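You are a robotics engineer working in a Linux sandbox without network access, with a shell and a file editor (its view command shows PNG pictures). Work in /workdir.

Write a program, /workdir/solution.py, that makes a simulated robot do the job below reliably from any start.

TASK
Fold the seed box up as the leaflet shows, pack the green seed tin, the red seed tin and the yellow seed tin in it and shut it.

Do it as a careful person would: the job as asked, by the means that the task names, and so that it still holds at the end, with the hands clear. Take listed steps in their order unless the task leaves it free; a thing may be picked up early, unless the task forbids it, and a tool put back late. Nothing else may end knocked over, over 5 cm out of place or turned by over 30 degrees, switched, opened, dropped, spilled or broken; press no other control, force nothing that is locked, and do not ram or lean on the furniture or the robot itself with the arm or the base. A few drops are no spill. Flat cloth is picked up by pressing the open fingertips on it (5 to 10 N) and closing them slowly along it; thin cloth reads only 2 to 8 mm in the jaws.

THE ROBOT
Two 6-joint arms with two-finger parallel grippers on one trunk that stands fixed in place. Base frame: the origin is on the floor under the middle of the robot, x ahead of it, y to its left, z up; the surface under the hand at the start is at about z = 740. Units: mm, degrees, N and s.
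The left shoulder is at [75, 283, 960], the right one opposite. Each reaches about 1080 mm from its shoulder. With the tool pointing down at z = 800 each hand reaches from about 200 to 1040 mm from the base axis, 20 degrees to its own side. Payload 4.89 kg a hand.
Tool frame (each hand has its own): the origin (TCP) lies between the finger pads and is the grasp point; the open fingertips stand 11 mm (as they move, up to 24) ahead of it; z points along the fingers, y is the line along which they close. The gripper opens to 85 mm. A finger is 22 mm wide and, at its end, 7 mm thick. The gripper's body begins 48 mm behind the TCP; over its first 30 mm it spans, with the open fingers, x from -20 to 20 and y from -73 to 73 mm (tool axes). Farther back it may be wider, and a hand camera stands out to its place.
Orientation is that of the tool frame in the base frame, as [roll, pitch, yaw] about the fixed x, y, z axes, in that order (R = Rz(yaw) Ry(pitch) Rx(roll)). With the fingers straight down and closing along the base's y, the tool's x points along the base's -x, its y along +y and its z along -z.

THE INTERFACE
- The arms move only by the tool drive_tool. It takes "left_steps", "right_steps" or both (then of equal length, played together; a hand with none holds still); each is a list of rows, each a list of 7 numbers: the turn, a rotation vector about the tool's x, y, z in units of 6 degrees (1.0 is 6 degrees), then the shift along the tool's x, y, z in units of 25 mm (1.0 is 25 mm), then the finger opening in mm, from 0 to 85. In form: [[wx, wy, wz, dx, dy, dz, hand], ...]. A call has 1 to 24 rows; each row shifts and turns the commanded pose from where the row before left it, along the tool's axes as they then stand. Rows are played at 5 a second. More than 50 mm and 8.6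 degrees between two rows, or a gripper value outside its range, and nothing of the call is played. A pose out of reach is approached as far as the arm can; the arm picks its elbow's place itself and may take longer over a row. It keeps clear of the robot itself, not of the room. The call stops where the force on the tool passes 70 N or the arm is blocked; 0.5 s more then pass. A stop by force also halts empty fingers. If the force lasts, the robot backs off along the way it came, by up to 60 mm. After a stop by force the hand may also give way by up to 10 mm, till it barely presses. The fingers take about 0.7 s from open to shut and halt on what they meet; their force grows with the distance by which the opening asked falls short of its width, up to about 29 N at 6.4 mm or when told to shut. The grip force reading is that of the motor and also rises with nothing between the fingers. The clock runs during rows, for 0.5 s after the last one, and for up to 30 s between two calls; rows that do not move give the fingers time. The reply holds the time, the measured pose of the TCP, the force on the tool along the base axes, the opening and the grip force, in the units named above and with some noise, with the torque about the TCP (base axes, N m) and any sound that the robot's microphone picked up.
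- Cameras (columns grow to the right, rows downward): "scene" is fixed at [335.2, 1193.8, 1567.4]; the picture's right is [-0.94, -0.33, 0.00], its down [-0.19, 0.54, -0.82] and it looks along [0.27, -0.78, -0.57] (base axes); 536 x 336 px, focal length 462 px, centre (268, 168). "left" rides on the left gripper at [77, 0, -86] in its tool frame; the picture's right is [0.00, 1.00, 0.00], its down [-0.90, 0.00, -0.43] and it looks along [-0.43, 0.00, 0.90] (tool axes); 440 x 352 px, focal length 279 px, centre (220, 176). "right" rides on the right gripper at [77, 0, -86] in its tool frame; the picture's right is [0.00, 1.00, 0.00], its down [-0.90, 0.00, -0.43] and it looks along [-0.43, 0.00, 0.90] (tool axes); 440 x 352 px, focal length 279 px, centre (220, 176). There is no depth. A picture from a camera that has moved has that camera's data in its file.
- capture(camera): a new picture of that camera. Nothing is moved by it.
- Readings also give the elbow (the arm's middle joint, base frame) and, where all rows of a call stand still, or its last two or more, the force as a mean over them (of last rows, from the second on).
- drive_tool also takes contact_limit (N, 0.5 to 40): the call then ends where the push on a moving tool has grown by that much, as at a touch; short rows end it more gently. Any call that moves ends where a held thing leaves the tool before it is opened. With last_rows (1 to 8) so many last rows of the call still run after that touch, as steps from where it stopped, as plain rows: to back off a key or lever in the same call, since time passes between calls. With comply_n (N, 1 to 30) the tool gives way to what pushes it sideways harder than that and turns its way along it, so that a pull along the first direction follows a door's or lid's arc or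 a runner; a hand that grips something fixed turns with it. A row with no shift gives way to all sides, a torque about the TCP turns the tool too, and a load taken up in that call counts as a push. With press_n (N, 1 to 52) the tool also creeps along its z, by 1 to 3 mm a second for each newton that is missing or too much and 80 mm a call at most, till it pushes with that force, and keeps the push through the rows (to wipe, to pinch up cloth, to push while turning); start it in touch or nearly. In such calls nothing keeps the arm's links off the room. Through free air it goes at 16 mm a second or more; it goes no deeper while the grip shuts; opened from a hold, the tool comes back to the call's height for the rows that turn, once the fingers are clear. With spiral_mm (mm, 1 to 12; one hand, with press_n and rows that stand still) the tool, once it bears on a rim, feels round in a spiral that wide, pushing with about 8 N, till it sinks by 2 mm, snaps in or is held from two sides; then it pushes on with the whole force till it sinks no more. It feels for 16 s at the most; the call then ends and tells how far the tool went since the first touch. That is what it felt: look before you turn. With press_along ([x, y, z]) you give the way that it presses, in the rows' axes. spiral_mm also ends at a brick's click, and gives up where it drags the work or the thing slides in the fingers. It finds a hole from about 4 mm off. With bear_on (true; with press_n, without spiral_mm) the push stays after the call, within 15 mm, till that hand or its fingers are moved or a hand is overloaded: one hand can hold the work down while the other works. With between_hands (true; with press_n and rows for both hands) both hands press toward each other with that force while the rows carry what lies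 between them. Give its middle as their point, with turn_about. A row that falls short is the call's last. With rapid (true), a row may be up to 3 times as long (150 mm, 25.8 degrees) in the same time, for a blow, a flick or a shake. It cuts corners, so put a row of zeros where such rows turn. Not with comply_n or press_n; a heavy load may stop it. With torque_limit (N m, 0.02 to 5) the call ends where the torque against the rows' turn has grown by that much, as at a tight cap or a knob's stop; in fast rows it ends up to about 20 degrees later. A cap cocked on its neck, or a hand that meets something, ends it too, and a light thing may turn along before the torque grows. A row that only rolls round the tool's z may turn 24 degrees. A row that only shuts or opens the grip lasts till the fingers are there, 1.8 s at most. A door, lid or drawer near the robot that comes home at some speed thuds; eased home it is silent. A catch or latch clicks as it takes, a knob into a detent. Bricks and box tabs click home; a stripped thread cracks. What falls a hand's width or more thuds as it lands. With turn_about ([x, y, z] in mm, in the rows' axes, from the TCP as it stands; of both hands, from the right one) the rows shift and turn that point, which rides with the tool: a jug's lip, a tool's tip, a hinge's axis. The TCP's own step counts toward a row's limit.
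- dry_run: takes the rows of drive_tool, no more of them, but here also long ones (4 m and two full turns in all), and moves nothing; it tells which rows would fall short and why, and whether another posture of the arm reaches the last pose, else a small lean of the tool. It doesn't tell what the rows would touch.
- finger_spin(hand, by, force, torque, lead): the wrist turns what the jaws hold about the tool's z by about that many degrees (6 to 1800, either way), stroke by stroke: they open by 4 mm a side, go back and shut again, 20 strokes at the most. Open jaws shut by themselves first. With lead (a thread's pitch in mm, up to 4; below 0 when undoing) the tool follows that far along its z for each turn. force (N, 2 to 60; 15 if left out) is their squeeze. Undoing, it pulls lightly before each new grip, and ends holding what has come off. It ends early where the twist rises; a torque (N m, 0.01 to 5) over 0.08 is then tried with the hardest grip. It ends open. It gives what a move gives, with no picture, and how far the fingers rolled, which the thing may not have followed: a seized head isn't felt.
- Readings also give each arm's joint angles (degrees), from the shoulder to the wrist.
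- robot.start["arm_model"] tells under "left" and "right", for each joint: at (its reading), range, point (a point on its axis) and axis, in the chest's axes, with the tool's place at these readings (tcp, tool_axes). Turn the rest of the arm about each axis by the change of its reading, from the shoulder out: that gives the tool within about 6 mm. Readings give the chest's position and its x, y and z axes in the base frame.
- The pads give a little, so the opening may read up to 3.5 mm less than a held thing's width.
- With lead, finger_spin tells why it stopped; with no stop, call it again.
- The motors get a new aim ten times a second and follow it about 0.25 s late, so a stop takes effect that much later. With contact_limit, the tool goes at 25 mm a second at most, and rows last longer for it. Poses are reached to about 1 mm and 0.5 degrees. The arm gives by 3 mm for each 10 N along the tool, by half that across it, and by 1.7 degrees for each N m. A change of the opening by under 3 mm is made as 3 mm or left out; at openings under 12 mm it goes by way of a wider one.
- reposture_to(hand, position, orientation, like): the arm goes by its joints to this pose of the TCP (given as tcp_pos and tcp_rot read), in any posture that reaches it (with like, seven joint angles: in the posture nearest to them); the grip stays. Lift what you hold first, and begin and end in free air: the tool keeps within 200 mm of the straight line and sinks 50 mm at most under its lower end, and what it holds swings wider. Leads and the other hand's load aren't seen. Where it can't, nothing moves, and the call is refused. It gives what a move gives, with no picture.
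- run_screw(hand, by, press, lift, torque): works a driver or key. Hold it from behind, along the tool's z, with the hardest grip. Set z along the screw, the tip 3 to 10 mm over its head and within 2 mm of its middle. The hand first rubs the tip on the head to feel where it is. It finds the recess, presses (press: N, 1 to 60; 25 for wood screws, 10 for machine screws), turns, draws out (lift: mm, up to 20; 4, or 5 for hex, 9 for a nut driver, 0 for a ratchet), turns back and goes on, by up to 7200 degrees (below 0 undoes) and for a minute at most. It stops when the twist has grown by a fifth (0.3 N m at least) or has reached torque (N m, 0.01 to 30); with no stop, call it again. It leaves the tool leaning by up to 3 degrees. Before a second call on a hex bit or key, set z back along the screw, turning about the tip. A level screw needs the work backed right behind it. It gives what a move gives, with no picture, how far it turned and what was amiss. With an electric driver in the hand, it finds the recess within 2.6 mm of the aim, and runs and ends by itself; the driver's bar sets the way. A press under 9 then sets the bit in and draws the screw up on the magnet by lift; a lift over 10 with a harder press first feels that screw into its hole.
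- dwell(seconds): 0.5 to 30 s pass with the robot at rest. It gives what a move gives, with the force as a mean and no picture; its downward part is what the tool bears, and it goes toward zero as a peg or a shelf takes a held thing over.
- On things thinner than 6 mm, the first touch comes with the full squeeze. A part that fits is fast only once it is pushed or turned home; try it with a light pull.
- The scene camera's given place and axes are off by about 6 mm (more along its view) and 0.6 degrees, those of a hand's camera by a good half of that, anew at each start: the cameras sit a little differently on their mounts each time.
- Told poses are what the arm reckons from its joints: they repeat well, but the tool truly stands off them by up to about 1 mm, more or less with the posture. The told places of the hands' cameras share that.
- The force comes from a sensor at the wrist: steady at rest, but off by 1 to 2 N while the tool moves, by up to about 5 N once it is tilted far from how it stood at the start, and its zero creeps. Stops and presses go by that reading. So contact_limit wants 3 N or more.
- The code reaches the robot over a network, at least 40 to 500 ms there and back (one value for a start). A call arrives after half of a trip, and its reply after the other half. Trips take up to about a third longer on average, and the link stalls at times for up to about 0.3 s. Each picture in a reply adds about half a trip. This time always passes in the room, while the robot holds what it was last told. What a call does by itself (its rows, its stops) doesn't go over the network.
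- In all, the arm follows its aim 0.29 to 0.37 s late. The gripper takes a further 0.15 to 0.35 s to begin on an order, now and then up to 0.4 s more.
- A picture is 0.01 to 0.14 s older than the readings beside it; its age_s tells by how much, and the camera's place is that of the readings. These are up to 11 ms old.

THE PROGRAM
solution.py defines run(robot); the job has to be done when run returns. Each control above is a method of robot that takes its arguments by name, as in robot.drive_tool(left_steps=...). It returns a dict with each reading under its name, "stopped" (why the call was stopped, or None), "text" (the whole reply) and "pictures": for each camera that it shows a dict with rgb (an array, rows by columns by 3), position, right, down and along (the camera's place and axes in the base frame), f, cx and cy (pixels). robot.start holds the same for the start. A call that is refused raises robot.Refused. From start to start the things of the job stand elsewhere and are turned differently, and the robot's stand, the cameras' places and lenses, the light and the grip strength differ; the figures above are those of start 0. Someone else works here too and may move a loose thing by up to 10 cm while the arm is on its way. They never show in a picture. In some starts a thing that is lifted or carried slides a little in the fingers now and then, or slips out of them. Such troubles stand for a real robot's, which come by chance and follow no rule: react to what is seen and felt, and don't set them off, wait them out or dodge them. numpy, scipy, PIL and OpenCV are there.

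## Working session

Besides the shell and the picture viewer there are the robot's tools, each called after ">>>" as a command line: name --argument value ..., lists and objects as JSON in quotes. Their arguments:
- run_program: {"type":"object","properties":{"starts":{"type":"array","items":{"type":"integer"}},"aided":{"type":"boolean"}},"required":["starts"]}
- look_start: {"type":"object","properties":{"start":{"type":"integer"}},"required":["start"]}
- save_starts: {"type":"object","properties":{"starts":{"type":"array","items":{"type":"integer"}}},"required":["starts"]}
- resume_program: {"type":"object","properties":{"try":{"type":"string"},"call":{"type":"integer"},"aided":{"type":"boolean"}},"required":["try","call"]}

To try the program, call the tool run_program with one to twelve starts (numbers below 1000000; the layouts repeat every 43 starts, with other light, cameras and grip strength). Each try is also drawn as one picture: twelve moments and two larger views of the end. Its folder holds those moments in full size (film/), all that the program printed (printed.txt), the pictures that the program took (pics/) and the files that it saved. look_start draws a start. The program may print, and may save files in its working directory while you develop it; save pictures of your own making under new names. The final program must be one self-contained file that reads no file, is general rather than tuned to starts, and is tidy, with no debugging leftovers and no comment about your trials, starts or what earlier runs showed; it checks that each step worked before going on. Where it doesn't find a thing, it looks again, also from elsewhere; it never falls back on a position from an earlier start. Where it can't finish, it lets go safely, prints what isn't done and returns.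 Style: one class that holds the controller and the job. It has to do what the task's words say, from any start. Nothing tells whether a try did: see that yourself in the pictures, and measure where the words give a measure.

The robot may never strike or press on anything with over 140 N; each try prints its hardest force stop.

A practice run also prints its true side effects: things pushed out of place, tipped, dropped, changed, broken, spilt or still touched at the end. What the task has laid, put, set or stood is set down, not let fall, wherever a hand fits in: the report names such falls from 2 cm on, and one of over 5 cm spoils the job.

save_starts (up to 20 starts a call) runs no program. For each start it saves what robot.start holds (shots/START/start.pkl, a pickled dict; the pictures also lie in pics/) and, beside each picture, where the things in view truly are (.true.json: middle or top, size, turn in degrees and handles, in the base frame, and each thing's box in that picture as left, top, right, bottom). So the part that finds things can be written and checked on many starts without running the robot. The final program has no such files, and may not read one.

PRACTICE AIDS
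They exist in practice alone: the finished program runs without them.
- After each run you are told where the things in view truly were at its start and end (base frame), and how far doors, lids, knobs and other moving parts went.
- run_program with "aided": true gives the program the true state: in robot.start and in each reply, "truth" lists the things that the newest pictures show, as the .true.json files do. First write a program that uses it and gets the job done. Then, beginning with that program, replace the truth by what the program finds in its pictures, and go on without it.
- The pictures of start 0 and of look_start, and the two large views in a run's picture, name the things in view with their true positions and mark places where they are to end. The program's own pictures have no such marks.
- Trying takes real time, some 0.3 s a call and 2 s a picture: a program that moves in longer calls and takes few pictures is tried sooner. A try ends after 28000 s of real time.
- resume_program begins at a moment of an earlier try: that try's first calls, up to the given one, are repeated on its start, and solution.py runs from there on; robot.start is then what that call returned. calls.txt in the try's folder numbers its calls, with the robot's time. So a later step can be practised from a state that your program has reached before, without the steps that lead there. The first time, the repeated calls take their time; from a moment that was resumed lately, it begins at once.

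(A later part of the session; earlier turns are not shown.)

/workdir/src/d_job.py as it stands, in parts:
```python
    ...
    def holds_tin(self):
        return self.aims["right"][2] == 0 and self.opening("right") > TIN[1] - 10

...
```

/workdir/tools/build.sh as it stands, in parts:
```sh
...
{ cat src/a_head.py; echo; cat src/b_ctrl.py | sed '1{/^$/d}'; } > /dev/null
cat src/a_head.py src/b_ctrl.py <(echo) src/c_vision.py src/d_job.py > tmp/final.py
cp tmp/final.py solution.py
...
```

```bash
cd /workdir && sed -n 860,1180p solution.py
```

```text
        """By how much the tin, lying at these spots, is within reach and leaves room for the open fingers."""
        fingers, hand = ((12, 41), (12, 44)) if self.in_box(tin) else ((15, 52), (40, 70))
        rooms = [895 - np.linalg.norm(spots - self.shoulders["right"][:2], axis=-1),
                 self.bench_front + 290 - spots[..., 0], self.box_gap(tin, spots, hand)]
        ears = [(self.world((su * 66, 82, 0))[:2], self.box[2], (31, 8)) for su in FLANKS.values()]
        rooms += [self.gap((spots, tin.turn, fingers), thing) for thing in self.neighbours(tin) + ears]
        return np.min(rooms, axis=0)

    def free_spot(self, tin, keep_off, to_grasp):
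        """The nearest fit spot that the tin can be slid to in a straight line, with that spot's cost."""
        if self.in_box(tin):
            spots = self.box[:2] + np.mgrid[-60:61:4, -60:61:4].reshape(2, -1).T
        else:
            front = self.bench_front
            spots = np.mgrid[front + 55:front + 450:12, self.bench_end + 55:150:12].reshape(2, -1).T
            spots = spots[(spots[:, 0] < front + 270) | (spots <= tin.at + 1).all(axis=1)]
        way = tin.at + (spots - tin.at) * np.linspace(0, 1, 12)[:, None, None]
        room = self.grasp_room(tin, spots)
        cost = np.linalg.norm(spots - tin.at, axis=1) + 3 * (18 - room).clip(0, 18) + 1000 * to_grasp * (room < 0)
        passed = [self.gap((way, tin.turn, TIN[:2] / 2), thing) for thing in self.neighbours(tin)]
        for gaps in passed + [self.box_gap(tin, way, TIN[:2] / 2)]:
            cost += 30 * (np.minimum(gaps[0], 10) - gaps.min(axis=0)).clip(0) + 6 * (30 - gaps[-1]).clip(0)
        for thing in keep_off:
            cost += 60 * (22 - self.gap((spots, tin.turn, TIN[:2] / 2), thing)).clip(0)
        return spots[cost.argmin()], cost.min()

    def reach_over(self, spot, height):
        """The shut right hand over a spot, tilted to reach far and to stay clear of what stands behind."""
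        dx, dy = spot - self.shoulders["right"][:2]
        far = max((np.hypot(dx, dy) - 800) / 4.5, (spot[0] - self.bench_front - 200) / 5)
        turn = about(Z, min(25, np.degrees(np.arctan2(dy, dx)))) @ down(tilt=np.clip(far, 0, 45))
        return self.base_pose(vec(*spot, self.bench + TIN[2]) - turn[:, 2] * height, turn)

    def search_tin(self, colour):
        """Looks over the bench for a tin that is not where it was."""
        for x, y in ((70, self.box[1] - 90), (60, -180), (130, -60), (30, -300), (160, -260)):
            self.travel("right", self.base_pose(vec(self.bench_front + x, y, self.bench + 290), down(tilt=10), 85))
            tin = self.find_tin(self.snap("right"), colour)
            if tin:
                return tin
        raise self.Failed(f"the {colour} tin was not found")

    def look_at_tin(self, colour, viewpoint):
        """Looks at a tin from close by. Returns it if it lies about where it was thought to."""
        known = self.tins[colour]
        self.travel("right", (*viewpoint[:2], 85))
        view = self.snap("right")
        self.note_tins(view)
        tin = self.tins[colour] = self.find_tin(view, colour) or self.search_tin(colour)
        return tin if np.linalg.norm(tin.at - known.at) < (40 if tin.whole else 12) else None

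    def sweep_walls(self, spot):
        """Sweeps the fingertips over the walls next to a spot, which pushes off a tin that leans on one there."""
        spot = self.local(vec(*spot, self.bench + 57))
        for outward, distance, turn in ((U, 96.5, down(tilt=25)), (-U, 96.5, down(tilt=25)), (-V, 88, down(yaw=90))):
            beyond = spot @ outward - distance
            if abs(beyond) < 55 and abs(spot @ np.cross(outward, Z)) < 110:
                wall, way = spot - beyond * outward, np.sign(beyond) * outward
                self.travel("right", self.pose(wall - 45 * way, turn, 30, (11, 0)), height=100)
                self.go("right", self.pose(wall + 25 * way, turn, 30, (11, 0)), step=8, contact_limit=8)

    def slide_tin(self, colour, keep_off=(), to_grasp=False):
        """Slides a tin under a fingertip to a better spot. One that stands or leans is drawn over crosswise."""
        at, unsettled = self.tins[colour].at, colour in self.unsettled
        overhead = self.base_pose(vec(at[0], at[1] - 22, self.bench + 200), down(25, -90))
        from_above = unsettled and self.spare_reach("right", overhead) > 10
        tin = self.look_at_tin(colour, overhead if from_above else self.reach_over(at, 90))
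        if tin is None:
            return
        tcp, turn, _ = touching = self.reach_over(tin.at, 5)
        self.travel("right", (tcp + (25 if tin.whole and not unsettled else 85) * Z, turn, 0))
        landed = self.land("right", touching, 8, leeway=80)
        if landed and self.fingertip("right", (11, 0))[2] < TIN[2] + 2 * CARD:
            spot = self.free_spot(tin, keep_off, to_grasp)[0]
            self.press("right", [self.shifted("right", vec(*(spot - tin.at), 0))] * 3, 8, -Z, step=12)
            self.unsettled.discard(colour)
            tin.at = spot
            self.look_at_tin(colour, self.reach_over(spot, 90))
            return
        self.unsettled.add(colour)
        if landed:
            across = vec(-sin(tin.turn), cos(tin.turn), 0)
            away = np.sign(across[:2] @ (tin.at - self.box[:2])) * (-1 if self.in_box(tin) else 1)
            self.press("right", [self.shifted("right", 40 * away * across)] * 3, 8, -Z, step=12)
        if self.locked:
            self.sweep_walls(tin.at)
            self.look("right", -50)

    def clear_tins(self):
        """Slides away the tins that lie in the work area, the one with the easiest way first."""
        for _ in range(9):
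            area = self.work_area()
            in_way = [t for t in self.tins.values() if not self.in_box(t)
                      and min(self.gap((t.at, t.turn, TIN[:2] / 2), a) for a in area) < 5]
            if not in_way:
                return
            self.slide_tin(min(in_way, key=lambda t: self.free_spot(t, area, False)[1]).colour, area)
        raise self.Failed("a tin stays in the way")

    # ---------------------------------------------------------------- holding the box

    def land(self, hand, above, force, leeway=5):
        """Lowers a hand gently to a pose just above a surface and bears down. Tells whether it was there."""
        if not self.go(hand, above, step=8, contact_limit=6):
            if self.measured(hand)[0][2] > above[0][2] + leeway:
                return False
        return self.bear_down(hand, force) and self.measured(hand)[0][2] > above[0][2] - 14

    def pin(self, hold):
        """Pins the box down with one hand, unless it is held so already; the other sees where it then lies."""
        hand, spot, lean, force, look_from = HOLDS[hold]
        if self.hold == hold and hand in self.pressing:
            return
        self.hold = hold
        for _ in range(4):
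            self.bring_box(3)
            self.travel(other(hand), self.lookout(look_from))
            self.travel(hand, self.pose((*spot, 60), down(lean)))
            before = self.box
            landed = self.land(hand, self.pose((*spot, CARD + 5), down(lean)), force)
            self.look_on()
            if landed and np.linalg.norm(self.box[:2] - before[:2]) < 12:
                return
            self.travel(hand, self.pose((*spot, 90), down(lean)))
        raise self.Failed("the box could not be held down")

    def repeat(self, what, action, *arguments, tries=4):
        """Runs an action, which tells whether it worked, until it does."""
        for _ in range(tries):
            try:
                if action(*arguments):
                    return
            except self.Blocked:
                self.let_go()
        raise self.Failed(what)

    # ---------------------------------------------------------------- folding

    def catch_edge(self, hand, edge, outward, turn, touch, force):
        """Sets a fingertip down beside a flat panel and pushes on its edge. Tells whether it met it."""
        self.travel(hand, self.pose(edge + 10 * outward + 10 * Z, turn, touch=touch))
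        self.go(hand, self.pose(edge + 8 * outward - Z, turn, touch=touch), step=6)
        inward = about(Z, self.box[2]) @ -outward
        for push in (6, force):
            load = self.press(hand, [self.aims[hand]] * 6, push, inward)
        if load > 0.5 * force and abs((self.fingertip(hand, touch) - edge) @ outward) < 12:
            return True
        self.go(hand, self.shifted(hand, -15 * inward), self.shifted(hand, 20 * Z - 15 * inward))
        return False

    def swing(self, hand, name, along, length, radius, peak, turn):
        """Lifts a panel by the friction on its edge and swings it about its crease to the peak angle.

        Returns the poses on that arc by angle, or None if the edge was missed."""
        _, crease, outward, _ = PANELS[name]
        outward = vec(*outward, 0)
        pivot = vec(*crease, 0) * abs(outward) + along * abs(np.cross(outward, Z))
        touch = (-11 * np.sign(turn[:, 0] @ outward), -5 * np.sign(np.round(turn[2, 1], 1)))

        def arc(angle, beyond=0):
            face = outward * (radius * cos(angle) + 1.5 * sin(angle)) + Z * (radius * sin(angle) - 1.5 * cos(angle))
            return self.pose(pivot + 1.5 * Z + face + beyond * outward, turn, touch=touch)

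        if self.folds[name] < 15:
            if not self.catch_edge(hand, pivot + length * outward, outward, turn, touch, 20):
                return None
            pivot += outward * ((self.fingertip(hand, touch) - pivot) @ outward - length)
            out = about(Z, self.box[2]) @ outward
            rise = [self.shifted(hand, length * (out * (cos(a) - 1) + Z * sin(a))) for a in np.linspace(3, 39, 13)]
            self.press(hand, rise, 20, -out * cos(12) - Z * sin(12))
        else:
            self.travel(hand, arc(8, 25))
            self.go(hand, *(arc(a) for a in (8, 25, 40)), step=8)
        self.go(hand, *(arc(a) for a in np.linspace(58, peak, int(peak / 13))))
        onward = unit(arc(peak + 1)[0] - arc(peak)[0])
        for _ in range(2):
            self.go(hand, self.shifted(hand, onward * (onward @ (arc(peak)[0] - self.measured(hand)[0]))))
        return arc

    def back_off(self, hand, arc, peak, rest):
        self.release(hand)
        self.go(hand, *(arc(a) for a in np.linspace(peak, rest - 15, 5)[1:]), arc(rest - 15, 15))

    def fold_side(self, flank):
        """Folds a side far over, which bends its ears back, and holds it there so that it stays square."""
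        name = f"{flank} side"
        self.pin("sides")
        arc = self.swing("left", name, 25, 50.5, 38, 150, down(-20))
        if arc:
            self.bear_down("left", 20, rows=24)
            self.call("dwell", seconds=3)
            self.back_off("left", arc, 150, 88)
            self.folds.update({name: 92, f"{flank} front ear": -40, f"{flank} back ear": -40})
        return self.measure(name, self.folds[name]) > 78

    def fold_sides(self):
        for flank in FLANKS:
            self.repeat(f"the {flank} side doesn't stay up", self.fold_side, flank)

    def sweep_ear(self, hand, su, sv):
        """Sweeps an ear inward, slowly where it scrapes on the card, so far that it springs back to about square.

        Tells whether the way was free."""
        def arc(angle, height=20):
            return self.pose((su * (96.5 - 42 * sin(angle)), sv * (88.3 + 42 * cos(angle)), height), turn)

        turn = down(-20 * sv, tilt=10 * (su > 0 > sv))
        self.travel(hand, arc(-112, 70))
        if not self.go(hand, arc(-112), step=8, contact_limit=8):
            return False
        angles = (*range(-95, -10, 20), *range(-10, 50, 5), *np.linspace(54, 144, 6), *[144] * 3, 116, 88, 60)
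        return self.go(hand, *(arc(a) for a in angles))

    def fold_back_ear(self, flank):
        """Sweeps a back ear inward and pinches it flat on its side, so that it stays clear of the back wall."""
        su, name, turn = FLANKS[flank], f"{flank} back ear", down(-20, -90)

        def sweep(angle, opening=0):
            point = vec(su * (98 - 40 * sin(angle)), 88.3 + 40 * cos(angle), 10)
            return self.pose(point + su * U * (opening / 2 + 3) * (opening > 0), turn, opening)

        def astride(opening, outer):
            return self.pose((su * (outer - opening / 2), 55, 10), turn, opening)

        self.pin("sides")
        if not self.sweep_ear("left", su, 1):
            self.look_on()
            return False
        self.travel("left", sweep(35))
        self.go("left", *(sweep(60, w) for w in (0, 20, 35, 50, 65, 65)),
                *(sweep(a, 65) for a in np.linspace(70, 135, 7)))
        self.go("left", *(astride(w, 101) for w in (40, 30, 20, 12)), *[astride(0, 94)] * 14)
        self.go("left", *(astride(w, 104) for w in (25, 40, 40)), self.pose((su * 84, 75, 70), turn, 40))
        return self.measure(name, 98) > 90

    def fold_front_ear(self, flank):
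        self.pin("front")
        self.clear_tins()
        swept = self.sweep_ear("right", FLANKS[flank], -1)
        return self.measure(f"{flank} front ear", 85 if swept else -40) > 70

    def fold_ears(self):
        for end, action in (("back", self.fold_back_ear), ("front", self.fold_front_ear)):
            for flank in FLANKS:
                self.repeat(f"the {flank} {end} ear doesn't stay folded", action, flank)

    def raise_front_wall(self):
        """Kinks the front end up twice by the friction on its edge, wedges a finger under it and creases the wall."""
        def wedge(angle, radius=88):
            return self.pose(FRONT_CREASE + radius * heading(180 - angle), down(20, 90), touch=(-11, 0))

        self.pin("front")
        self.clear_tins()
        inward = about(Z, self.box[2]) @ V
        rise = np.cumsum([0.5, 0.7, 1, 1, 1.5, 1.5] + [2] * 4 + [3] * 4 + [4] * 6 + [0] * 4)
        for _ in range(2):
            if self.catch_edge("right", vec(0, -199.3, 0), -V, down(yaw=90), (-11, 0), 15):
                self.press("right", [self.shifted("right", z * Z + z ** 2 / 95 * inward) for z in rise], 15, inward)
                self.go("right", wedge(15, 130), step=10)
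                self.anchor("right")
        self.go("right", wedge(4, 125), wedge(5, 102), *(wedge(a) for a in (12, 30, 50, 70, 85, 100, 100)), step=6)
        self.go("right", *(wedge(a) for a in (75, 50, 25)), wedge(22, 125), step=15)
        self.look_on([{"front wall": wall, "wall top": 2, "inner wall": inner}
                      for wall, inner in ((43, 18), (43, 2), (22, 10), (0, 20), (0, 0))])
        return self.folds["front wall"] > 33

    def roll_inner_wall(self):
        """Pushes the front wall up, creases its top, rolls the inner wall down and pinches it into its slots."""
        def astride(z, opening, front=-94.5, lean=0):
            span = max(opening, 12)
            return self.pose((0, front, z), down(lean), opening, (0, -span / 2), span)

        self.pin("front")
        self.travel("right", astride(18, 21, -215, 55), height=130)
        self.go("right", *(astride(z, 21, v, 55) for v, z in (
            (-165, 20), (-149, 32), (-135, 40), (-119, 44), (-105, 45), (-96, 43))), step=8)
        self.go("right", *[astride(17, 21, -96.5, 55)] * 10, step=4)
        self.go("right", *(astride(z, w, lean=lean) for z, w, lean in (
            (28, 24, 40), (32, 28, 28), (28, 32, 22), (18, 34, 18), (7, 34, 8), (7, 34, 0), (7, 34, 0))), step=4)
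        for front in (-96, -101, -96, -101):
            self.go("right", *(astride(7, w, front) for w in (27, 27, 19, 19, 0, 0, 0)))
            if self.opening("right") > 13:
                self.go("right", *[astride(15, 0, front)] * 4)
            if self.opening("right") < 13:
                break
        self.go("right", *[astride(7, 0)] * 3)
        latched = 7 < self.opening("right") < 13
        self.go("right", *[self.pose((0, -86, 12), down(), 40)] * 3, self.pose((0, -86, 95), down(), 40))
        sprung = [{"front wall": 50, "wall top": top, "inner wall": inner}
                  for top, inner in ((57, 30), (57, 60), (30, 30))]
        self.look_on([LOCKED, *sprung] if latched else [*sprung, LOCKED])
        return latched and self.locked

    def seat_tabs(self):
        """Presses on the wall's top, if need be right over each tab. Tells whether both went home."""
        for u in (0, -54, 54):
            self.travel("right", self.pose((u, -87.5, 70), down()))
            level = self.land("right", self.pose((u, -87.5, 61), down()), 28) and self.fingertip("right")[2] < 53
            self.release("right")
            if level or self.clicks >= 2:
                return True
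        return False

    def lock_inner_wall(self):
        return self.roll_inner_wall() and self.seat_tabs()

    def fold_front(self):
        self.repeat("the front wall doesn't rise", self.raise_front_wall)
        self.repeat("the inner wall doesn't lock", self.lock_inner_wall)

    def raise_back_wall(self):
        """Hooks a fingertip under the near wing, where it overhangs the bench, and swings the back wall upright."""
        def hook(angle, depth):
            spot = BACK_CREASE + 125 * heading(angle) + (depth - 132) * U
            return self.pose(spot, about(V, -40) @ down(-52), touch=(-11, 0))

        def overhang():
            return self.bench_front - self.world((-132, 216, 0))[0]

        if overhang() < 15:
            self.station[0] = self.box[0] + overhang() - 24
```

```bash
cd /workdir && sed -n 1180,1460p solution.py
```

```text
            self.station[0] = self.box[0] + overhang() - 24
            self.bring_box(1)
        self.pin("back")
        depth = min(12, overhang() - 7)
        self.travel("left", hook(-10, -18))
        self.go("left", hook(-10, depth), step=5, contact_limit=6)
        self.go("left", hook(-4, depth), hook(2, depth), *(hook(a, 16) for a in np.linspace(8, 92, 16)))
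        self.go("left", *(hook(a, 16) for a in np.linspace(84, 14, 9)), hook(14, -22))
        self.folds["back wall"] = 35
        return self.measure("back wall", 35) > 22

    def fold_back_wall(self):
        self.repeat("the back wall doesn't rise", self.raise_back_wall)

    def lay_lid_down(self):
        """Lays the lid back on the bench, which bears it while its wings and flap are folded."""
        def arc(angle):
            return self.pose(BACK_CREASE + 90 * heading(angle) + 2 * Z, down())

        self.pin("back")
        start = self.folds["back wall"] + 15
        self.travel("left", arc(start))
        self.go("left", *(arc(a) for a in np.linspace(start, 3, 9)))
        self.bear_down("left", 15, rows=15)
        self.folds["back wall"] = 0
        return self.measure("back wall", 0) < 15

    def fold_wing(self, flank):
        """Folds a wing flat onto the lid and holds it there, after which it stands about square."""
        name = f"{flank} wing"
        self.pin("lid")
        arc = self.swing("left", name, 240, 41.5, 32, 165, down(-20))
        if arc:
            self.bear_down("left", 9, rows=5)
            self.back_off("left", arc, 165, 90)
            self.folds[name] = 94
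        return self.measure(name, self.folds[name]) > 80

    def fold_flap(self):
        """Creases the flap only to square: its spring against the inner wall is what keeps the lid shut."""
        self.pin("lid")
        arc = self.swing("left", "flap", 0, 42.4, 32, 96, down(yaw=-90))
        if arc:
            self.back_off("left", arc, 96, 40)
            self.folds["flap"] = 47
        return self.measure("flap", self.folds["flap"]) > 30

    def lift_lid(self):
        """Takes the lid by its near wing and swings it up with the back wall, then lets it sink back."""
        def swung(angle, opening=0):
            turn = about(U, angle)
            return self.pose(BACK_CREASE + turn @ (vec(-91.5, 235, 12) - BACK_CREASE), turn @ down(-40, -90), opening)

        self.pin("back")
        self.travel("left", swung(0, 40))
        self.go("left", *[swung(0)] * 3)
        raised = 1.5 < self.opening("left") < 6
        if raised:
            self.go("left", *(swung(a) for a in np.linspace(6, 90, 15)))
            self.call("dwell", seconds=3)
            raised = self.opening("left") > 1.5
            self.go("left", *(swung(a) for a in np.linspace(83, 42, 7)))
        self.go("left", *[self.shifted("left", 0, 40)] * 3)
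        self.go("left", self.shifted("left", -80 * self.aims["left"][1][:, 2]))
        self.folds["back wall"] = 35 * raised
        return self.measure("back wall", 35 * raised) > 22

    def fold_lid_flaps(self):
        self.repeat("the lid doesn't lie down", self.lay_lid_down)
        for flank in FLANKS:
            self.repeat(f"the {flank} wing doesn't stay folded", self.fold_wing, flank)
        self.repeat("the flap doesn't stay creased", self.fold_flap)
        self.repeat("the lid doesn't rise again", self.lift_lid)
        self.park_left()

    def park_left(self):
        self.travel("left", self.pose((0, 370, 270), down(-30)))

    # ---------------------------------------------------------------- packing

    def tin_pose(self, spot, turn, height, opening):
        across = down(yaw=wrap(turn - 45, 180) + 45)
        return self.base_pose(vec(*spot, self.bench + height), across, opening, span=TIN[1])

    def lies_packed(self, tin):
        """Whether the tin lies on the floor, beside the other tins and out of the way of the wings and flap."""
        outline = (tin.at, tin.turn, TIN[:2] / 2)
        return self.wall_gap(outline) > 5 and all(self.gap(outline, thing) > -5 for thing in self.neighbours(tin))

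    def take_tin(self, colour):
        """Looks at a tin from just above it and grips it across its width. Tells whether it is held."""
        tin = self.look_at_tin(colour, self.tin_pose(self.tins[colour].at, self.tins[colour].turn, 90, 85))
        if tin is None or self.grasp_room(tin, tin.at) < -4:
            return False
        opening, floor, above = (66, CARD, 62) if self.in_box(tin) else (78, 0, 30)
        if tin.whole:
            self.travel("right", self.tin_pose(tin.at, tin.turn, above, opening))
            if self.go("right", self.tin_pose(tin.at, tin.turn, floor + 5, opening), step=8, contact_limit=6):
                self.go("right", *[self.shifted("right", 0, 0)] * 3)
                if abs(self.opening("right") - TIN[1]) < 5:
                    return True
            self.go("right", *[self.shifted("right", 0, opening)] * 3)
        self.unsettled.add(colour)
        return False

    def set_down(self, floor):
        """Lowers the held tin onto a floor of that height. Tells whether it got there."""
        drop = self.fingertip("right")[2] - floor - 3
        self.go("right", self.shifted("right", -drop * Z), step=5, carrying=True, contact_limit=6)
        return self.fingertip("right")[2] < floor + 20

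    def holds_tin(self):
        return self.aims["right"][2] == 0 and self.opening("right") > TIN[1] - 10

    def carry_tin(self, colour):
        """Carries the held tin low over the bench, lifts it over the wall and sets it down in its place."""
        tin, (u, v, turn) = self.tins[colour], SLOTS[colour]
        slot, turn = self.world((u, v, 0))[:2], self.box[2] + turn
        line = np.linspace(tin.at, slot, 40)
        clear = np.cumprod(self.box_gap(tin, line, (55, 70)) > 0).sum()
        way = [self.tin_pose(spot, tin.turn, z, 0) for spot, z in (
            (tin.at, 34), (line[max(0, clear - 1)], 34), (line[max(0, clear - 1)], 80))]
        above = self.tin_pose(slot, turn, 80, 0)
        self.unsettled.add(colour)
        arrived = self.go("right", *way, above, carrying=True) and self.set_down(CARD)
        if not arrived and self.holds_tin():
            self.go("right", above, *reversed(way), carrying=True)
            self.set_down(0)
        tin.at, tin.turn = self.measured("right")[0][:2], turn if arrived else tin.turn
        if not self.holds_tin():
            self.fallen.add(colour)
        elif arrived:
            self.unsettled.discard(colour)
            self.packed.add(colour)
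        self.go("right", *[self.shifted("right", 0, 63)] * 3)
        self.go("right", self.shifted("right", (95 - self.fingertip("right")[2]) * Z))

    def pack_next(self):
        """Does the next thing that the packing needs. Tells whether all tins then lie in the box."""
        colour = min(set(COLOURS) - self.packed, key=COLOURS.index)
        self.bring_box(3)
        self.park_left()
        tin = self.tins[colour]
        if colour in self.unsettled or self.grasp_room(tin, tin.at) < 0:
            self.slide_tin(colour, to_grasp=True)
        elif self.take_tin(colour):
            self.carry_tin(colour)
            view = self.look("right", -50)
            seen = [self.find_tin(view, colour) for colour in self.packed]
            self.packed = {tin.colour for tin in seen if tin and self.lies_packed(tin)}
        return len(self.packed) == len(COLOURS)

    def pack(self):
        self.look("right", -50)
        self.repeat("not all tins lie in the box", self.pack_next, tries=30)

    # ---------------------------------------------------------------- shutting

    @staticmethod
    def on_lid(wall, lid, radius):
        """A point on the lid's outer face, radius from its crease, given the back wall's and lid's angles."""
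        return BACK_CREASE + 51 * heading(wall) + radius * heading(wall + lid) + 1.5 * heading(wall + lid - 90)

    def on_flap(self, lid, flap):
        crease = self.on_lid(90, lid, 173.2) - 1.5 * heading(lid)
        return crease + 25 * heading(90 + lid + flap) + 1.5 * heading(lid + flap)

    def span_lid(self, lid, play=0):
        """The open left hand with one finger on the lid and the other behind the back wall."""
        spot = self.on_lid(90, lid, 72)
        lean = -np.degrees(np.arccos(min(0.97, (92.9 + play - spot[1]) / 79)))
        return self.pose(spot, down(lean), 79, (0, -39.5))

    def lower_lid(self):
        """The left hand pushes the lid up and over from behind while the right holds the front wall."""
        self.travel("right", self.pose((0, -87.5, 75), down(42), touch=(0, -6.5)))
        if not self.land("right", self.pose((0, -87.5, 57), down(42), touch=(0, -6.5)), 20):
            return False
        behind = [self.pose(self.on_lid(*spot), down(-55), touch=(0, -7)) for spot in (
            (18, 0, 190), (20, 0, 79), (35, 0, 79), (50, 0, 79), (65, 0, 79), (80, 3, 79), (90, 8, 79), (91, 30, 79))]
        self.travel("left", self.pose((0, 370, 190), down(-35)))
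        self.go("left", *behind[:2])
        self.go("left", *behind[2:], step=12)
        self.go("left", *(self.pose(self.on_lid(91, 30, 79), down(-55), w, (0, -7 - w / 2))
                          for w in (15, 30, 45, 60, 79, 79)))
        self.go("left", *(self.span_lid(*spot) for spot in ((40, 4), (46, 3), (52, 2), (58, 2))), step=5)
        self.release("right")
        self.go("right", self.pose((0, -115, 80), down(42), touch=(0, 6.5)), self.pushing((0, -150, 100)))
        self.anchor("right")
        self.go("left", *(self.span_lid(lid, 0.5) for lid in (64, 70, 73)), step=5)
        return True

    def pushing(self, point):
        return self.pose(point, down(33), touch=(0, 6.5))

    def lead_flap_in(self, further):
        """The right fingertip bends the flap past square and leads it down. Tells whether it missed the wall's top."""
        self.drive({"left": [self.span_lid(73, 0.5)] * 3, "right": [
            self.pushing(self.on_flap(70, flap) + further * V) for flap in (90, 100, 108)]}, step=4)
        bent = ((72, 107), (75, 106), (78, 104))
        self.drive({"left": [self.span_lid(lid + 3) for lid, _ in bent],
                    "right": [self.pushing(self.on_flap(*angles) + further * V) for angles in bent]}, step=4)
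        self.drive({"left": [self.span_lid(lid) for lid in (83, 85, 87)],
                    "right": [self.pushing((0, v, 63.5)) for v in (further - 81, -77, -78)]}, step=2)
        return self.measured("left")[0][2] < self.span_lid(87)[0][2] + 7

    def tuck_flap(self):
        self.go("right", *(self.pushing(self.on_flap(70, flap)) for flap in (30, 45, 60, 75)), step=8)
        tucked = any(self.lead_flap_in(further) for further in (8, 12, 16))
        self.go("right", self.pushing((0, -84, 64)), self.pushing((0, -115, 80)))
        return tucked

    def press_lid_home(self):
        self.go("left", *(self.span_lid(lid) for lid in (89, 92)), step=2)
        self.travel("right", self.pose((0, -62, 85), down(33), touch=(0, -6.5)))
        self.go("right", self.pose((0, -62, 51), down(33), touch=(0, -6.5)), step=4, contact_limit=12)
        return self.fingertip("right")[2] < 60

    def look_at_lid(self):
        """Tells whether the lid lies shut."""
        states = [{"back wall": wall, "lid": lid, "flap": flap} for wall, lid, flap in (
            (89, 91, 88), (87, 82, 90), (76, 57, 55), (62, 40, 52), (50, 20, 48), (35, 0, 48))]
        view = self.look("right", -90, sorted(states, key=lambda state: abs(state["lid"] - self.folds["lid"])))
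        self.folds.update(self.likeliest(view, states))
        return self.folds["lid"] > 86

    def shut_lid(self):
        self.bring_box(3)
        self.park_left()
        lowered = self.lower_lid()
        home = lowered and self.tuck_flap() and self.press_lid_home()
        if lowered:
            back = about(Z, self.box[2]) @ V
            self.go("left", *[self.shifted("left", 4 * back + Z, 85)] * 3, self.shifted("left", 30 * back + 90 * Z, 85))
            self.park_left()
            self.folds["lid"] = 91 if home else 80
        self.travel("right", self.pose((0, -170, 110), down(20)))
        return self.look_at_lid() and home

    def shut(self):
        self.repeat("the lid doesn't stay shut", self.shut_lid)

    # ---------------------------------------------------------------- the job

    def let_go(self):
        """Sets down a tin that is held and takes both hands off the work, backward or else upward."""
        if self.holds_tin():
            with suppress(self.Blocked):
                self.set_down(0)
        for hand in HANDS:
            for way in (-self.aims[hand][1][:, 2], Z):
                with suppress(self.Blocked):
                    self.release(hand)
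                    self.go(hand, *[self.shifted(hand, 0, min(85, self.opening(hand) + 10))] * 3)
                    self.go(hand, self.shifted(hand, 70 * way))
                    break

    def run(self):
        steps = [("finding the things", self.survey), ("setting the blank out", self.set_out),
                 ("folding the sides", self.fold_sides), ("folding the ears", self.fold_ears),
                 ("folding the front wall", self.fold_front), ("raising the back wall", self.fold_back_wall),
                 ("folding the lid's wings and flap", self.fold_lid_flaps), ("packing the tins", self.pack),
                 ("shutting the lid", self.shut)]
        for index, (_, step) in enumerate(steps):
            try:
                step()
            except Exception as error:
                print(f"Stopped: {error}. Not done: {', '.join(name for name, _ in steps[index:])}.")
                with suppress(self.robot.Refused):
                    self.let_go()
                return
        print("The box is folded, packed and shut.")


def run(robot):
    SeedBoxJob(robot).run()
```

```bash
cd /workdir && for d in runs/069_start*; do echo $d $(ls $d/pics/*.png | wc -l) $(grep -c dwell $d/calls.txt) last_dwell=$(grep dwell $d/calls.txt | tail -1 | cut -d' ' -f1) caps_after=$(awk '/dwell/{n=0} /capture/{n++} END{print n}' $d/calls.txt); done; ls runs/069_start71/pics | tail -30; ls tmp | grep -i leaf; ls pics | head
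```

```text
runs/069_start168 71 3 last_dwell=349 caps_after=11
runs/069_start63 50 3 last_dwell=220 caps_after=13
runs/069_start64 50 3 last_dwell=229 caps_after=11
runs/069_start65 57 3 last_dwell=256 caps_after=11
runs/069_start66 49 3 last_dwell=228 caps_after=11
runs/069_start67 55 3 last_dwell=250 caps_after=11
runs/069_start68 47 3 last_dwell=209 caps_after=13
runs/069_start69 51 3 last_dwell=231 caps_after=11
runs/069_start70 50 3 last_dwell=229 caps_after=11
runs/069_start71 63 3 last_dwell=283 caps_after=11
runs/069_start73 52 3 last_dwell=238 caps_after=11
runs/069_start78 67 3 last_dwell=293 caps_after=11
292_left.json
292_left.png
306_left.json
306_left.png
317_left.json
317_left.png
325_left.json
325_left.png
335_left.json
335_left.png
339_right.json
339_right.png
342_right.json
342_right.png
352_right.json
352_right.png
355_right.json
355_right.png
364_right.json
364_right.png
366_right.json
366_right.png
374_right.json
374_right.png
376_right.json
376_right.png
385_right.json
385_right.png
413_right.json
413_right.png
leaf.png
```

```bash
cd /workdir && cat > tools/packpics.py <<'EOF'
"""montage of the pictures that a try took while packing"""
import sys, glob
from PIL import Image, ImageDraw
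rows=sys.argv[1:]
n=12
W=Image.new('RGB',(260*6,208*2*len(rows)))
for r,d in enumerate(rows):
    p=sorted(glob.glob(f'/workdir/runs/{d}/pics/*.png'))[-n:]
    for i,f in enumerate(p):
        m=Image.open(f).convert('RGB').resize((260,208)); ImageDraw.Draw(m).text((3,3),d+' '+f.split('/')[-1],fill=(255,255,0))
        W.paste(m,((i%6)*260,(2*r+i//6)*208))
W.save('/workdir/tmp/m.png')
EOF
python3 tools/packpics.py 069_start63 069_start68
```

```text
(no output)
```

View /workdir/tmp/m.png

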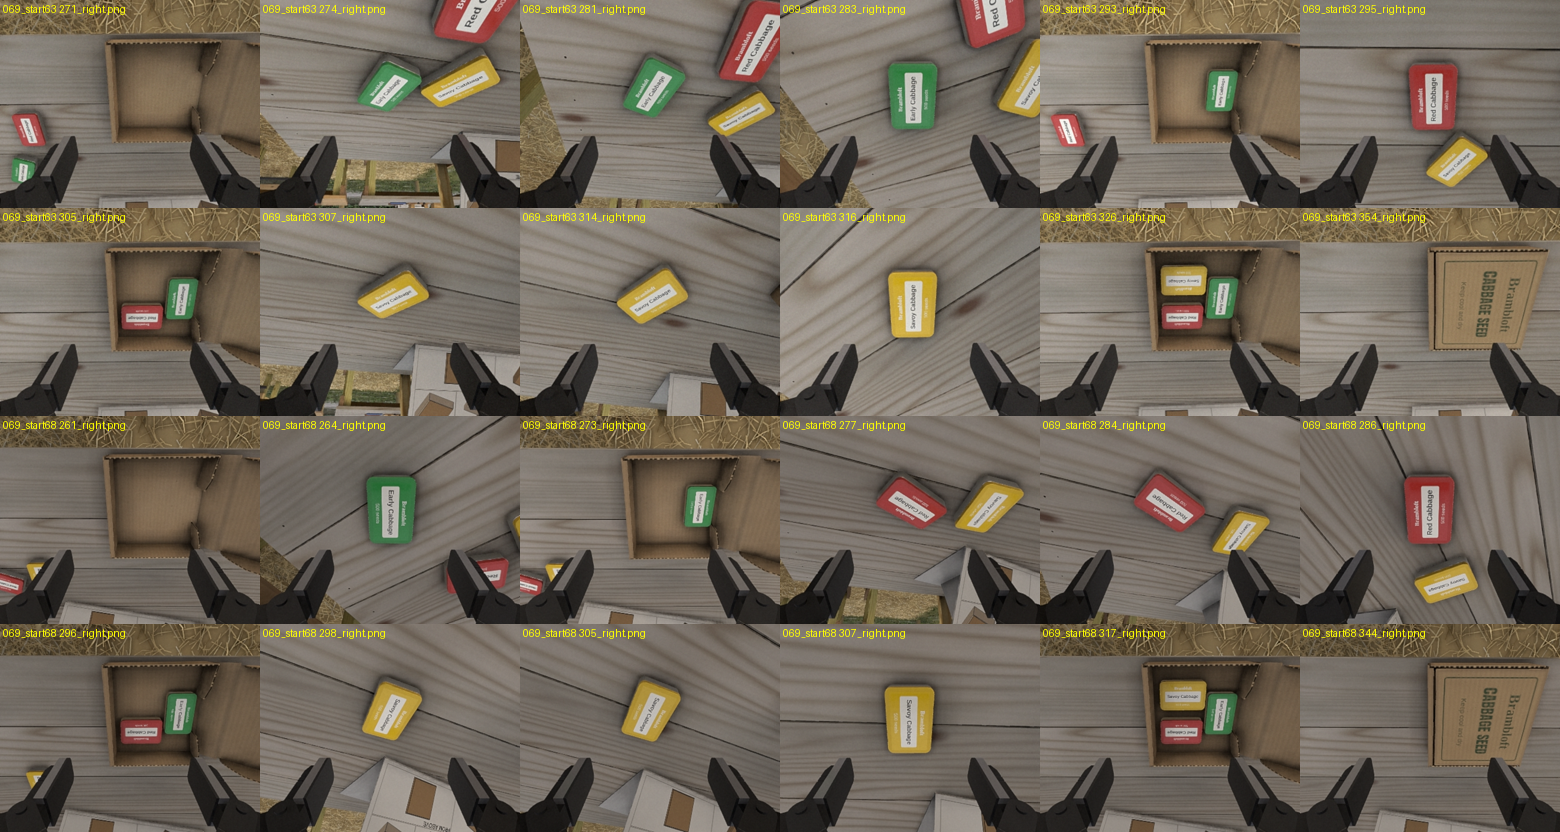

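View /workdir/tmp/leaf.png

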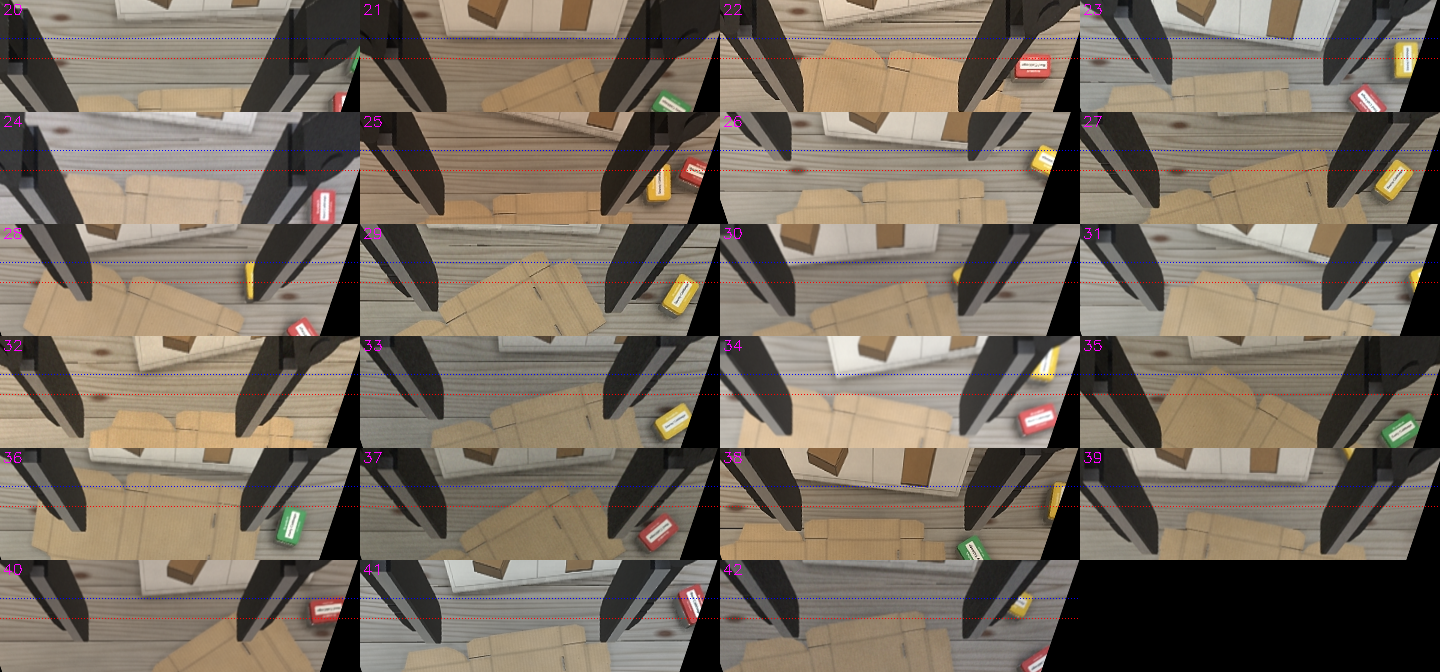

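```bash
cd /workdir && python3 - <<'EOF'
p='src/d_job.py'
s=open(p).read()
old="""        if not self.holds_tin():
            self.fallen.add(colour)
"""
new="""        if not self.holds_tin():
            print(f"The {colour} tin slipped out of the fingers; looking for it again.")
            self.fallen.add(colour)
"""
assert s.count(old)==1
open(p,'w').write(s.replace(old,new))
EOF
cat tools/build.sh; tools/build.sh; diff solution.py bak/solution_069.py; grep -n -B3 -A1 "# ---------------------------------------------------------------- pictures" solution.py; tail -c 200 src/b_ctrl.py | cat -A | tail -4; head -3 src/c_vision.py | cat -A
```

```text
#!/bin/bash
# build.sh [dev]  -> solution.py
cd /workdir
{ cat src/a_head.py; echo; cat src/b_ctrl.py | sed '1{/^$/d}'; } > /dev/null
cat src/a_head.py src/b_ctrl.py <(echo) src/c_vision.py src/d_job.py > tmp/final.py
cp tmp/final.py solution.py
if [ "$1" = dev ]; then
cat >> solution.py <<EOT


def run(robot):
    import sys
    sys.path.insert(0, "/workdir/tools")
    import hook
    hook.run(SeedBoxJob, robot, globals(), ${2:-})
EOT
fi
python3 -c "import ast;ast.parse(open('/workdir/solution.py').read())"
1310d1309
<             print(f"The {colour} tin slipped out of the fingers; looking for it again.")
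327-            self.anchor(hand)
328-
329-
330:    # ---------------------------------------------------------------- pictures
331-
            back = -self.pressing.pop(hand)$
            self.go(hand, self.shifted(hand, back), self.shifted(hand, back + 6 * Z), step=8)$
            self.anchor(hand)$
$
    # ---------------------------------------------------------------- pictures$
$
    def snap(self, hand):$
```

```bash
cd /workdir && sed -i 's/ <(echo) src\/c_vision.py/ src\/c_vision.py/' tools/build.sh && tools/build.sh && diff solution.py bak/solution_069.py; awk 'length>120' solution.py | wc -l
```

```text
328a329
> 
1309d1309
<             print(f"The {colour} tin slipped out of the fingers; looking for it again.")
0
```

>>> run_program --starts '[129,131,133,135,136,137,138,140,141,143,145,147]'

```text
start 129: the program ran to its end; ended at 704 s after 311 calls; force stops 0; side effects: none; picture: runs/070_start129/film.png
truly, at the start (base frame, mm): seed box middle [777.0, 216.0, 741.0], turned -3.0 degrees; seed tin middle [653.0, -119.0, 749.0], turned -137.0 degrees; seed box inside top [777.0, 218.0, 743.0], turned -3.0 degrees; seed tin middle [802.0, -133.0, 749.0], turned 127.0 degrees; seed tin middle [955.0, -119.0, 749.0], turned -72.0 degrees; seed box left back ear middle [660.0, 338.0, 741.0], turned to 0.0 degrees (shut 90.0, open 0.0); seed box left lid wing middle [676.0, 453.0, 741.0], turned to 0.0 degrees (shut 90.0, open 0.0); seed box back wall middle [782.0, 333.0, 741.0], turned to -0.0 degrees (shut 90.0, open 0.0); seed box left side middle [655.0, 221.0, 741.0], turned to 0.0 degrees (shut 90.0, open 0.0); seed box lid middle [787.0, 445.0, 741.0], turned to 0.0 degrees (shut 90.0, open 0.0); seed box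 lid flap middle [792.0, 552.0, 741.0], turned to 0.0 degrees (shut 90.0, open 0.0); seed box inner wall middle [769.0, 42.0, 741.0], turned to -0.0 degrees (shut 90.0, open 0.0); seed box wall top middle [771.0, 70.0, 741.0], turned to -0.0 degrees (shut 90.0, open 0.0); seed box right lid wing middle [899.0, 443.0, 741.0], turned to 0.0 degrees (shut 90.0, open 0.0); seed box left front ear middle [650.0, 104.0, 741.0], turned to -0.0 degrees (shut 90.0, open 0.0); seed box right back ear middle [904.0, 327.0, 741.0], turned to 0.0 degrees (shut 90.0, open 0.0)
truly, at the end (base frame, mm): seed box middle [658.0, 193.0, 741.0], turned -2.0 degrees; seed box inside top [658.0, 194.0, 743.0], turned -2.0 degrees; seed box wall top middle [655.0, 104.0, 793.0], turned to 89.4 degrees (shut 90.0, open 0.0); seed box lid flap middle [656.0, 113.0, 771.0], turned to 87.0 degrees (shut 90.0, open 0.0); seed box lid middle [658.0, 200.0, 792.0], turned to 92.7 degrees (shut 90.0, open 0.0); seed box inner wall middle [655.0, 108.0, 767.0], turned to 89.8 degrees (shut 90.0, open 0.0); seed box front wall middle [655.0, 101.0, 767.0], turned to 89.4 degrees (shut 90.0, open 0.0); seed box left lid wing middle [566.0, 199.0, 772.0], turned to 89.4 degrees (shut 90.0, open 0.0); seed box left side middle [561.0, 195.0, 767.0], turned to 90.1 degrees (shut 90.0, open 0.0); seed box right lid wing middle [748.0, 194.0, 772.0], turned to 94.2 degrees (shut 90.0, open 0.0); seed box right side middle [754.0, 190.0, 767.0], turned to 90.1 degrees (shut 90.0, open 0.0); seed box left back ear middle [592.0, 283.0, 767.0], turned to 89.5 degrees (shut 90.0, open 0.0); seed box back wall middle [660.0, 285.0, 767.0], turned to 87.5 degrees (shut 90.0, open 0.0); seed box right back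 ear middle [728.0, 279.0, 767.0], turned to 89.5 degrees (shut 90.0, open 0.0)
truly, parts that move: seed box left back ear turns from 90 (shut) to 0 (open) degrees: 0 at the start, -76.4 to 172 on the way, 89.5 at the end; seed box left lid wing turns from 90 (shut) to 0 (open) degrees: 0 at the start, -0.4 to 166.8 on the way, 89.4 at the end; seed box back wall turns from 90 (shut) to 0 (open) degrees: -0 at the start, -0 to 90.8 on the way, 87.5 at the end; seed box left side turns from 90 (shut) to 0 (open) degrees: 0 at the start, -0.3 to 160.3 on the way, 90.1 at the end; seed box lid turns from 90 (shut) to 0 (open) degrees: 0 at the start, -5.5 to 92.7 on the way, 92.7 at the end; seed box lid flap turns from 90 (shut) to 0 (open) degrees: 0 at the start, 0 to 112.2 on the way, 87 at the end; seed box inner wall turns from 90 (shut) to 0 (open) degrees: -0 at the start, -1.7 to 109.5 on the way, 89.8 at the end; seed box wall top turns from 90 (shut) to 0 (open) degrees: -0 at the start, -0 to 98 on the way, 89.4 at the end
The box is folded, packed and shut.

start 131: the program ran to its end; ended at 734 s after 344 calls; force stops 0; side effects: none; picture: runs/070_start131/film.png
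truly, at the start (base frame, mm): seed box middle [824.0, 218.0, 741.0], turned 13.0 degrees; seed tin middle [682.0, -64.0, 749.0], turned 140.0 degrees; seed box inside top [824.0, 220.0, 743.0], turned 13.0 degrees; seed tin middle [818.0, -199.0, 749.0], turned 114.0 degrees; seed tin middle [1012.0, -67.0, 749.0], turned 151.0 degrees; seed box left back ear middle [680.0, 305.0, 741.0], turned to 0.0 degrees (shut 90.0, open 0.0); seed box left side middle [705.0, 191.0, 741.0], turned to 0.0 degrees (shut 90.0, open 0.0); seed box left lid wing middle [664.0, 421.0, 741.0], turned to 0.0 degrees (shut 90.0, open 0.0); seed box back wall middle [799.0, 333.0, 741.0], turned to -0.0 degrees (shut 90.0, open 0.0); seed box left front ear middle [731.0, 77.0, 741.0], turned to -0.0 degrees (shut 90.0, open 0.0); seed box lid middle [774.0, 442.0, 741.0], turned to 0.0 degrees (shut 90.0, open 0.0); seed box front wall middle [850.0, 104.0, 741.0], turned to -0.0 degrees (shut 90.0, open 0.0); seed box lid flap middle [751.0, 547.0, 741.0], turned to 0.0 degrees (shut 90.0, open 0.0); seed box wall top middle [856.0, 76.0, 741.0], turned to -0.0 degrees (shut 90.0, open 0.0); seed box right back ear middle [918.0, 359.0, 741.0], turned to 0.0 degrees (shut 90.0, open 0.0); seed box inner wall middle [863.0, 48.0, 741.0], turned to -0.0 degrees (shut 90.0, open 0.0)
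truly, at the end (base frame, mm): seed box middle [708.0, 138.0, 741.0], turned 0.0 degrees; seed box inside top [708.0, 139.0, 743.0], turned 0.0 degrees; seed box wall top middle [708.0, 49.0, 793.0], turned to 86.9 degrees (shut 90.0, open 0.0); seed box lid flap middle [708.0, 57.0, 771.0], turned to 87.1 degrees (shut 90.0, open 0.0); seed box lid middle [708.0, 145.0, 792.0], turned to 92.6 degrees (shut 90.0, open 0.0); seed box inner wall middle [708.0, 53.0, 768.0], turned to 92.3 degrees (shut 90.0, open 0.0); seed box front wall middle [708.0, 46.0, 767.0], turned to 89.5 degrees (shut 90.0, open 0.0); seed box left lid wing middle [616.0, 142.0, 772.0], turned to 89.8 degrees (shut 90.0, open 0.0); seed box left side middle [612.0, 138.0, 767.0], turned to 91.3 degrees (shut 90.0, open 0.0); seed box right lid wing middle [799.0, 141.0, 772.0], turned to 92.9 degrees (shut 90.0, open 0.0); seed box right side middle [804.0, 137.0, 767.0], turned to 91.1 degrees (shut 90.0, open 0.0); seed box left back ear middle [641.0, 226.0, 766.0], turned to 89.9 degrees (shut 90.0, open 0.0); seed box back wall middle [708.0, 230.0, 767.0], turned to 87.5 degrees (shut 90.0, open 0.0); seed box right back ear middle [776.0, 226.0, 766.0], turned to 89.5 degrees (shut 90.0, open 0.0)
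truly, parts that move: seed box left back ear turns from 90 (shut) to 0 (open) degrees: 0 at the start, -75.4 to 172.1 on the way, 89.9 at the end; seed box left side turns from 90 (shut) to 0 (open) degrees: 0 at the start, -0.2 to 160.3 on the way, 91.3 at the end; seed box left lid wing turns from 90 (shut) to 0 (open) degrees: 0 at the start, -0.5 to 167.6 on the way, 89.8 at the end; seed box back wall turns from 90 (shut) to 0 (open) degrees: -0 at the start, -0 to 90.8 on the way, 87.5 at the end; seed box left front ear turns from 90 (shut) to 0 (open) degrees: -0 at the start, -76.5 to 161.3 on the way, 89.6 at the end; seed box lid turns from 90 (shut) to 0 (open) degrees: 0 at the start, -2.3 to 92.6 on the way, 92.6 at the end; seed box front wall turns from 90 (shut) to 0 (open) degrees: -0 at the start, -0.1 to 90.6 on the way, 89.5 at the end; seed box lid flap turns from 90 (shut) to 0 (open) degrees: 0 at the start, 0 to 103.4 on the way, 87.1 at the end
The box is folded, packed and shut.

start 133: the program ran to its end; ended at 685 s after 321 calls; force stops 0; side effects: none; picture: runs/070_start133/film.png
truly, at the start (base frame, mm): seed box middle [773.0, 283.0, 741.0], turned 12.0 degrees; seed tin middle [699.0, -137.0, 749.0], turned -146.0 degrees; seed box inside top [773.0, 284.0, 743.0], turned 12.0 degrees; seed tin middle [729.0, -10.0, 749.0], turned -55.0 degrees; seed tin middle [864.0, -192.0, 749.0], turned -153.0 degrees; seed box left side middle [654.0, 257.0, 741.0], turned to 0.0 degrees (shut 90.0, open 0.0); seed box left back ear middle [629.0, 371.0, 741.0], turned to 0.0 degrees (shut 90.0, open 0.0); seed box left front ear middle [679.0, 142.0, 741.0], turned to -0.0 degrees (shut 90.0, open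 0.0); seed box back wall middle [748.0, 397.0, 741.0], turned to -0.0 degrees (shut 90.0, open 0.0); seed box left lid wing middle [614.0, 486.0, 741.0], turned to 0.0 degrees (shut 90.0, open 0.0); seed box front wall middle [798.0, 168.0, 741.0], turned to -0.0 degrees (shut 90.0, open 0.0); seed box wall top middle [804.0, 140.0, 741.0], turned to -0.0 degrees (shut 90.0, open 0.0); seed box inner wall middle [810.0, 112.0, 741.0], turned to -0.0 degrees (shut 90.0, open 0.0); seed box lid middle [724.0, 507.0, 741.0], turned to 0.0 degrees (shut 90.0, open 0.0)
truly, at the end (base frame, mm): seed box middle [708.0, 131.0, 741.0], turned 1.0 degrees; seed box inside top [708.0, 133.0, 743.0], turned 1.0 degrees; seed box wall top middle [710.0, 42.0, 793.0], turned to 88.7 degrees (shut 90.0, open 0.0); seed box lid middle [708.0, 138.0, 792.0], turned to 92.6 degrees (shut 90.0, open 0.0); seed box lid flap middle [709.0, 51.0, 771.0], turned to 87.0 degrees (shut 90.0, open 0.0); seed box inner wall middle [710.0, 46.0, 768.0], turned to 90.5 degrees (shut 90.0, open 0.0); seed box front wall middle [710.0, 39.0, 767.0], turned to 89.4 degrees (shut 90.0, open 0.0); seed box left lid wing middle [615.0, 133.0, 772.0], turned to 89.1 degrees (shut 90.0, open 0.0); seed box left side middle [611.0, 129.0, 767.0], turned to 90.4 degrees (shut 90.0, open 0.0); seed box right lid wing middle [799.0, 136.0, 772.0], turned to 93.4 degrees (shut 90.0, open 0.0); seed box right side middle [804.0, 133.0, 767.0], turned to 90.4 degrees (shut 90.0, open 0.0); seed box left back ear middle [638.0, 218.0, 767.0], turned to 89.5 degrees (shut 90.0, open 0.0); seed box back wall middle [706.0, 224.0, 767.0], turned to 87.5 degrees (shut 90.0, open 0.0); seed box right back ear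 middle [774.0, 221.0, 767.0], turned to 89.5 degrees (shut 90.0, open 0.0)
truly, parts that move: seed box left side turns from 90 (shut) to 0 (open) degrees: 0 at the start, -0.5 to 160.2 on the way, 90.4 at the end; seed box left back ear turns from 90 (shut) to 0 (open) degrees: 0 at the start, -76.1 to 172.1 on the way, 89.5 at the end; seed box left front ear turns from 90 (shut) to 0 (open) degrees: -0 at the start, -76.2 to 161.2 on the way, 89.6 at the end; seed box back wall turns from 90 (shut) to 0 (open) degrees: -0 at the start, -0 to 90.8 on the way, 87.5 at the end; seed box left lid wing turns from 90 (shut) to 0 (open) degrees: 0 at the start, -0.2 to 167.1 on the way, 89.1 at the end; seed box front wall turns from 90 (shut) to 0 (open) degrees: -0 at the start, -0 to 90.5 on the way, 89.4 at the end; seed box wall top turns from 90 (shut) to 0 (open) degrees: -0 at the start, -0 to 98.2 on the way, 88.7 at the end; seed box inner wall turns from 90 (shut) to 0 (open) degrees: -0 at the start, -1.5 to 109 on the way, 90.5 at the end
The box is folded, packed and shut.

start 135: the program ran to its end; ended at 650 s after 313 calls; force stops 0; side effects: none; picture: runs/070_start135/film.png
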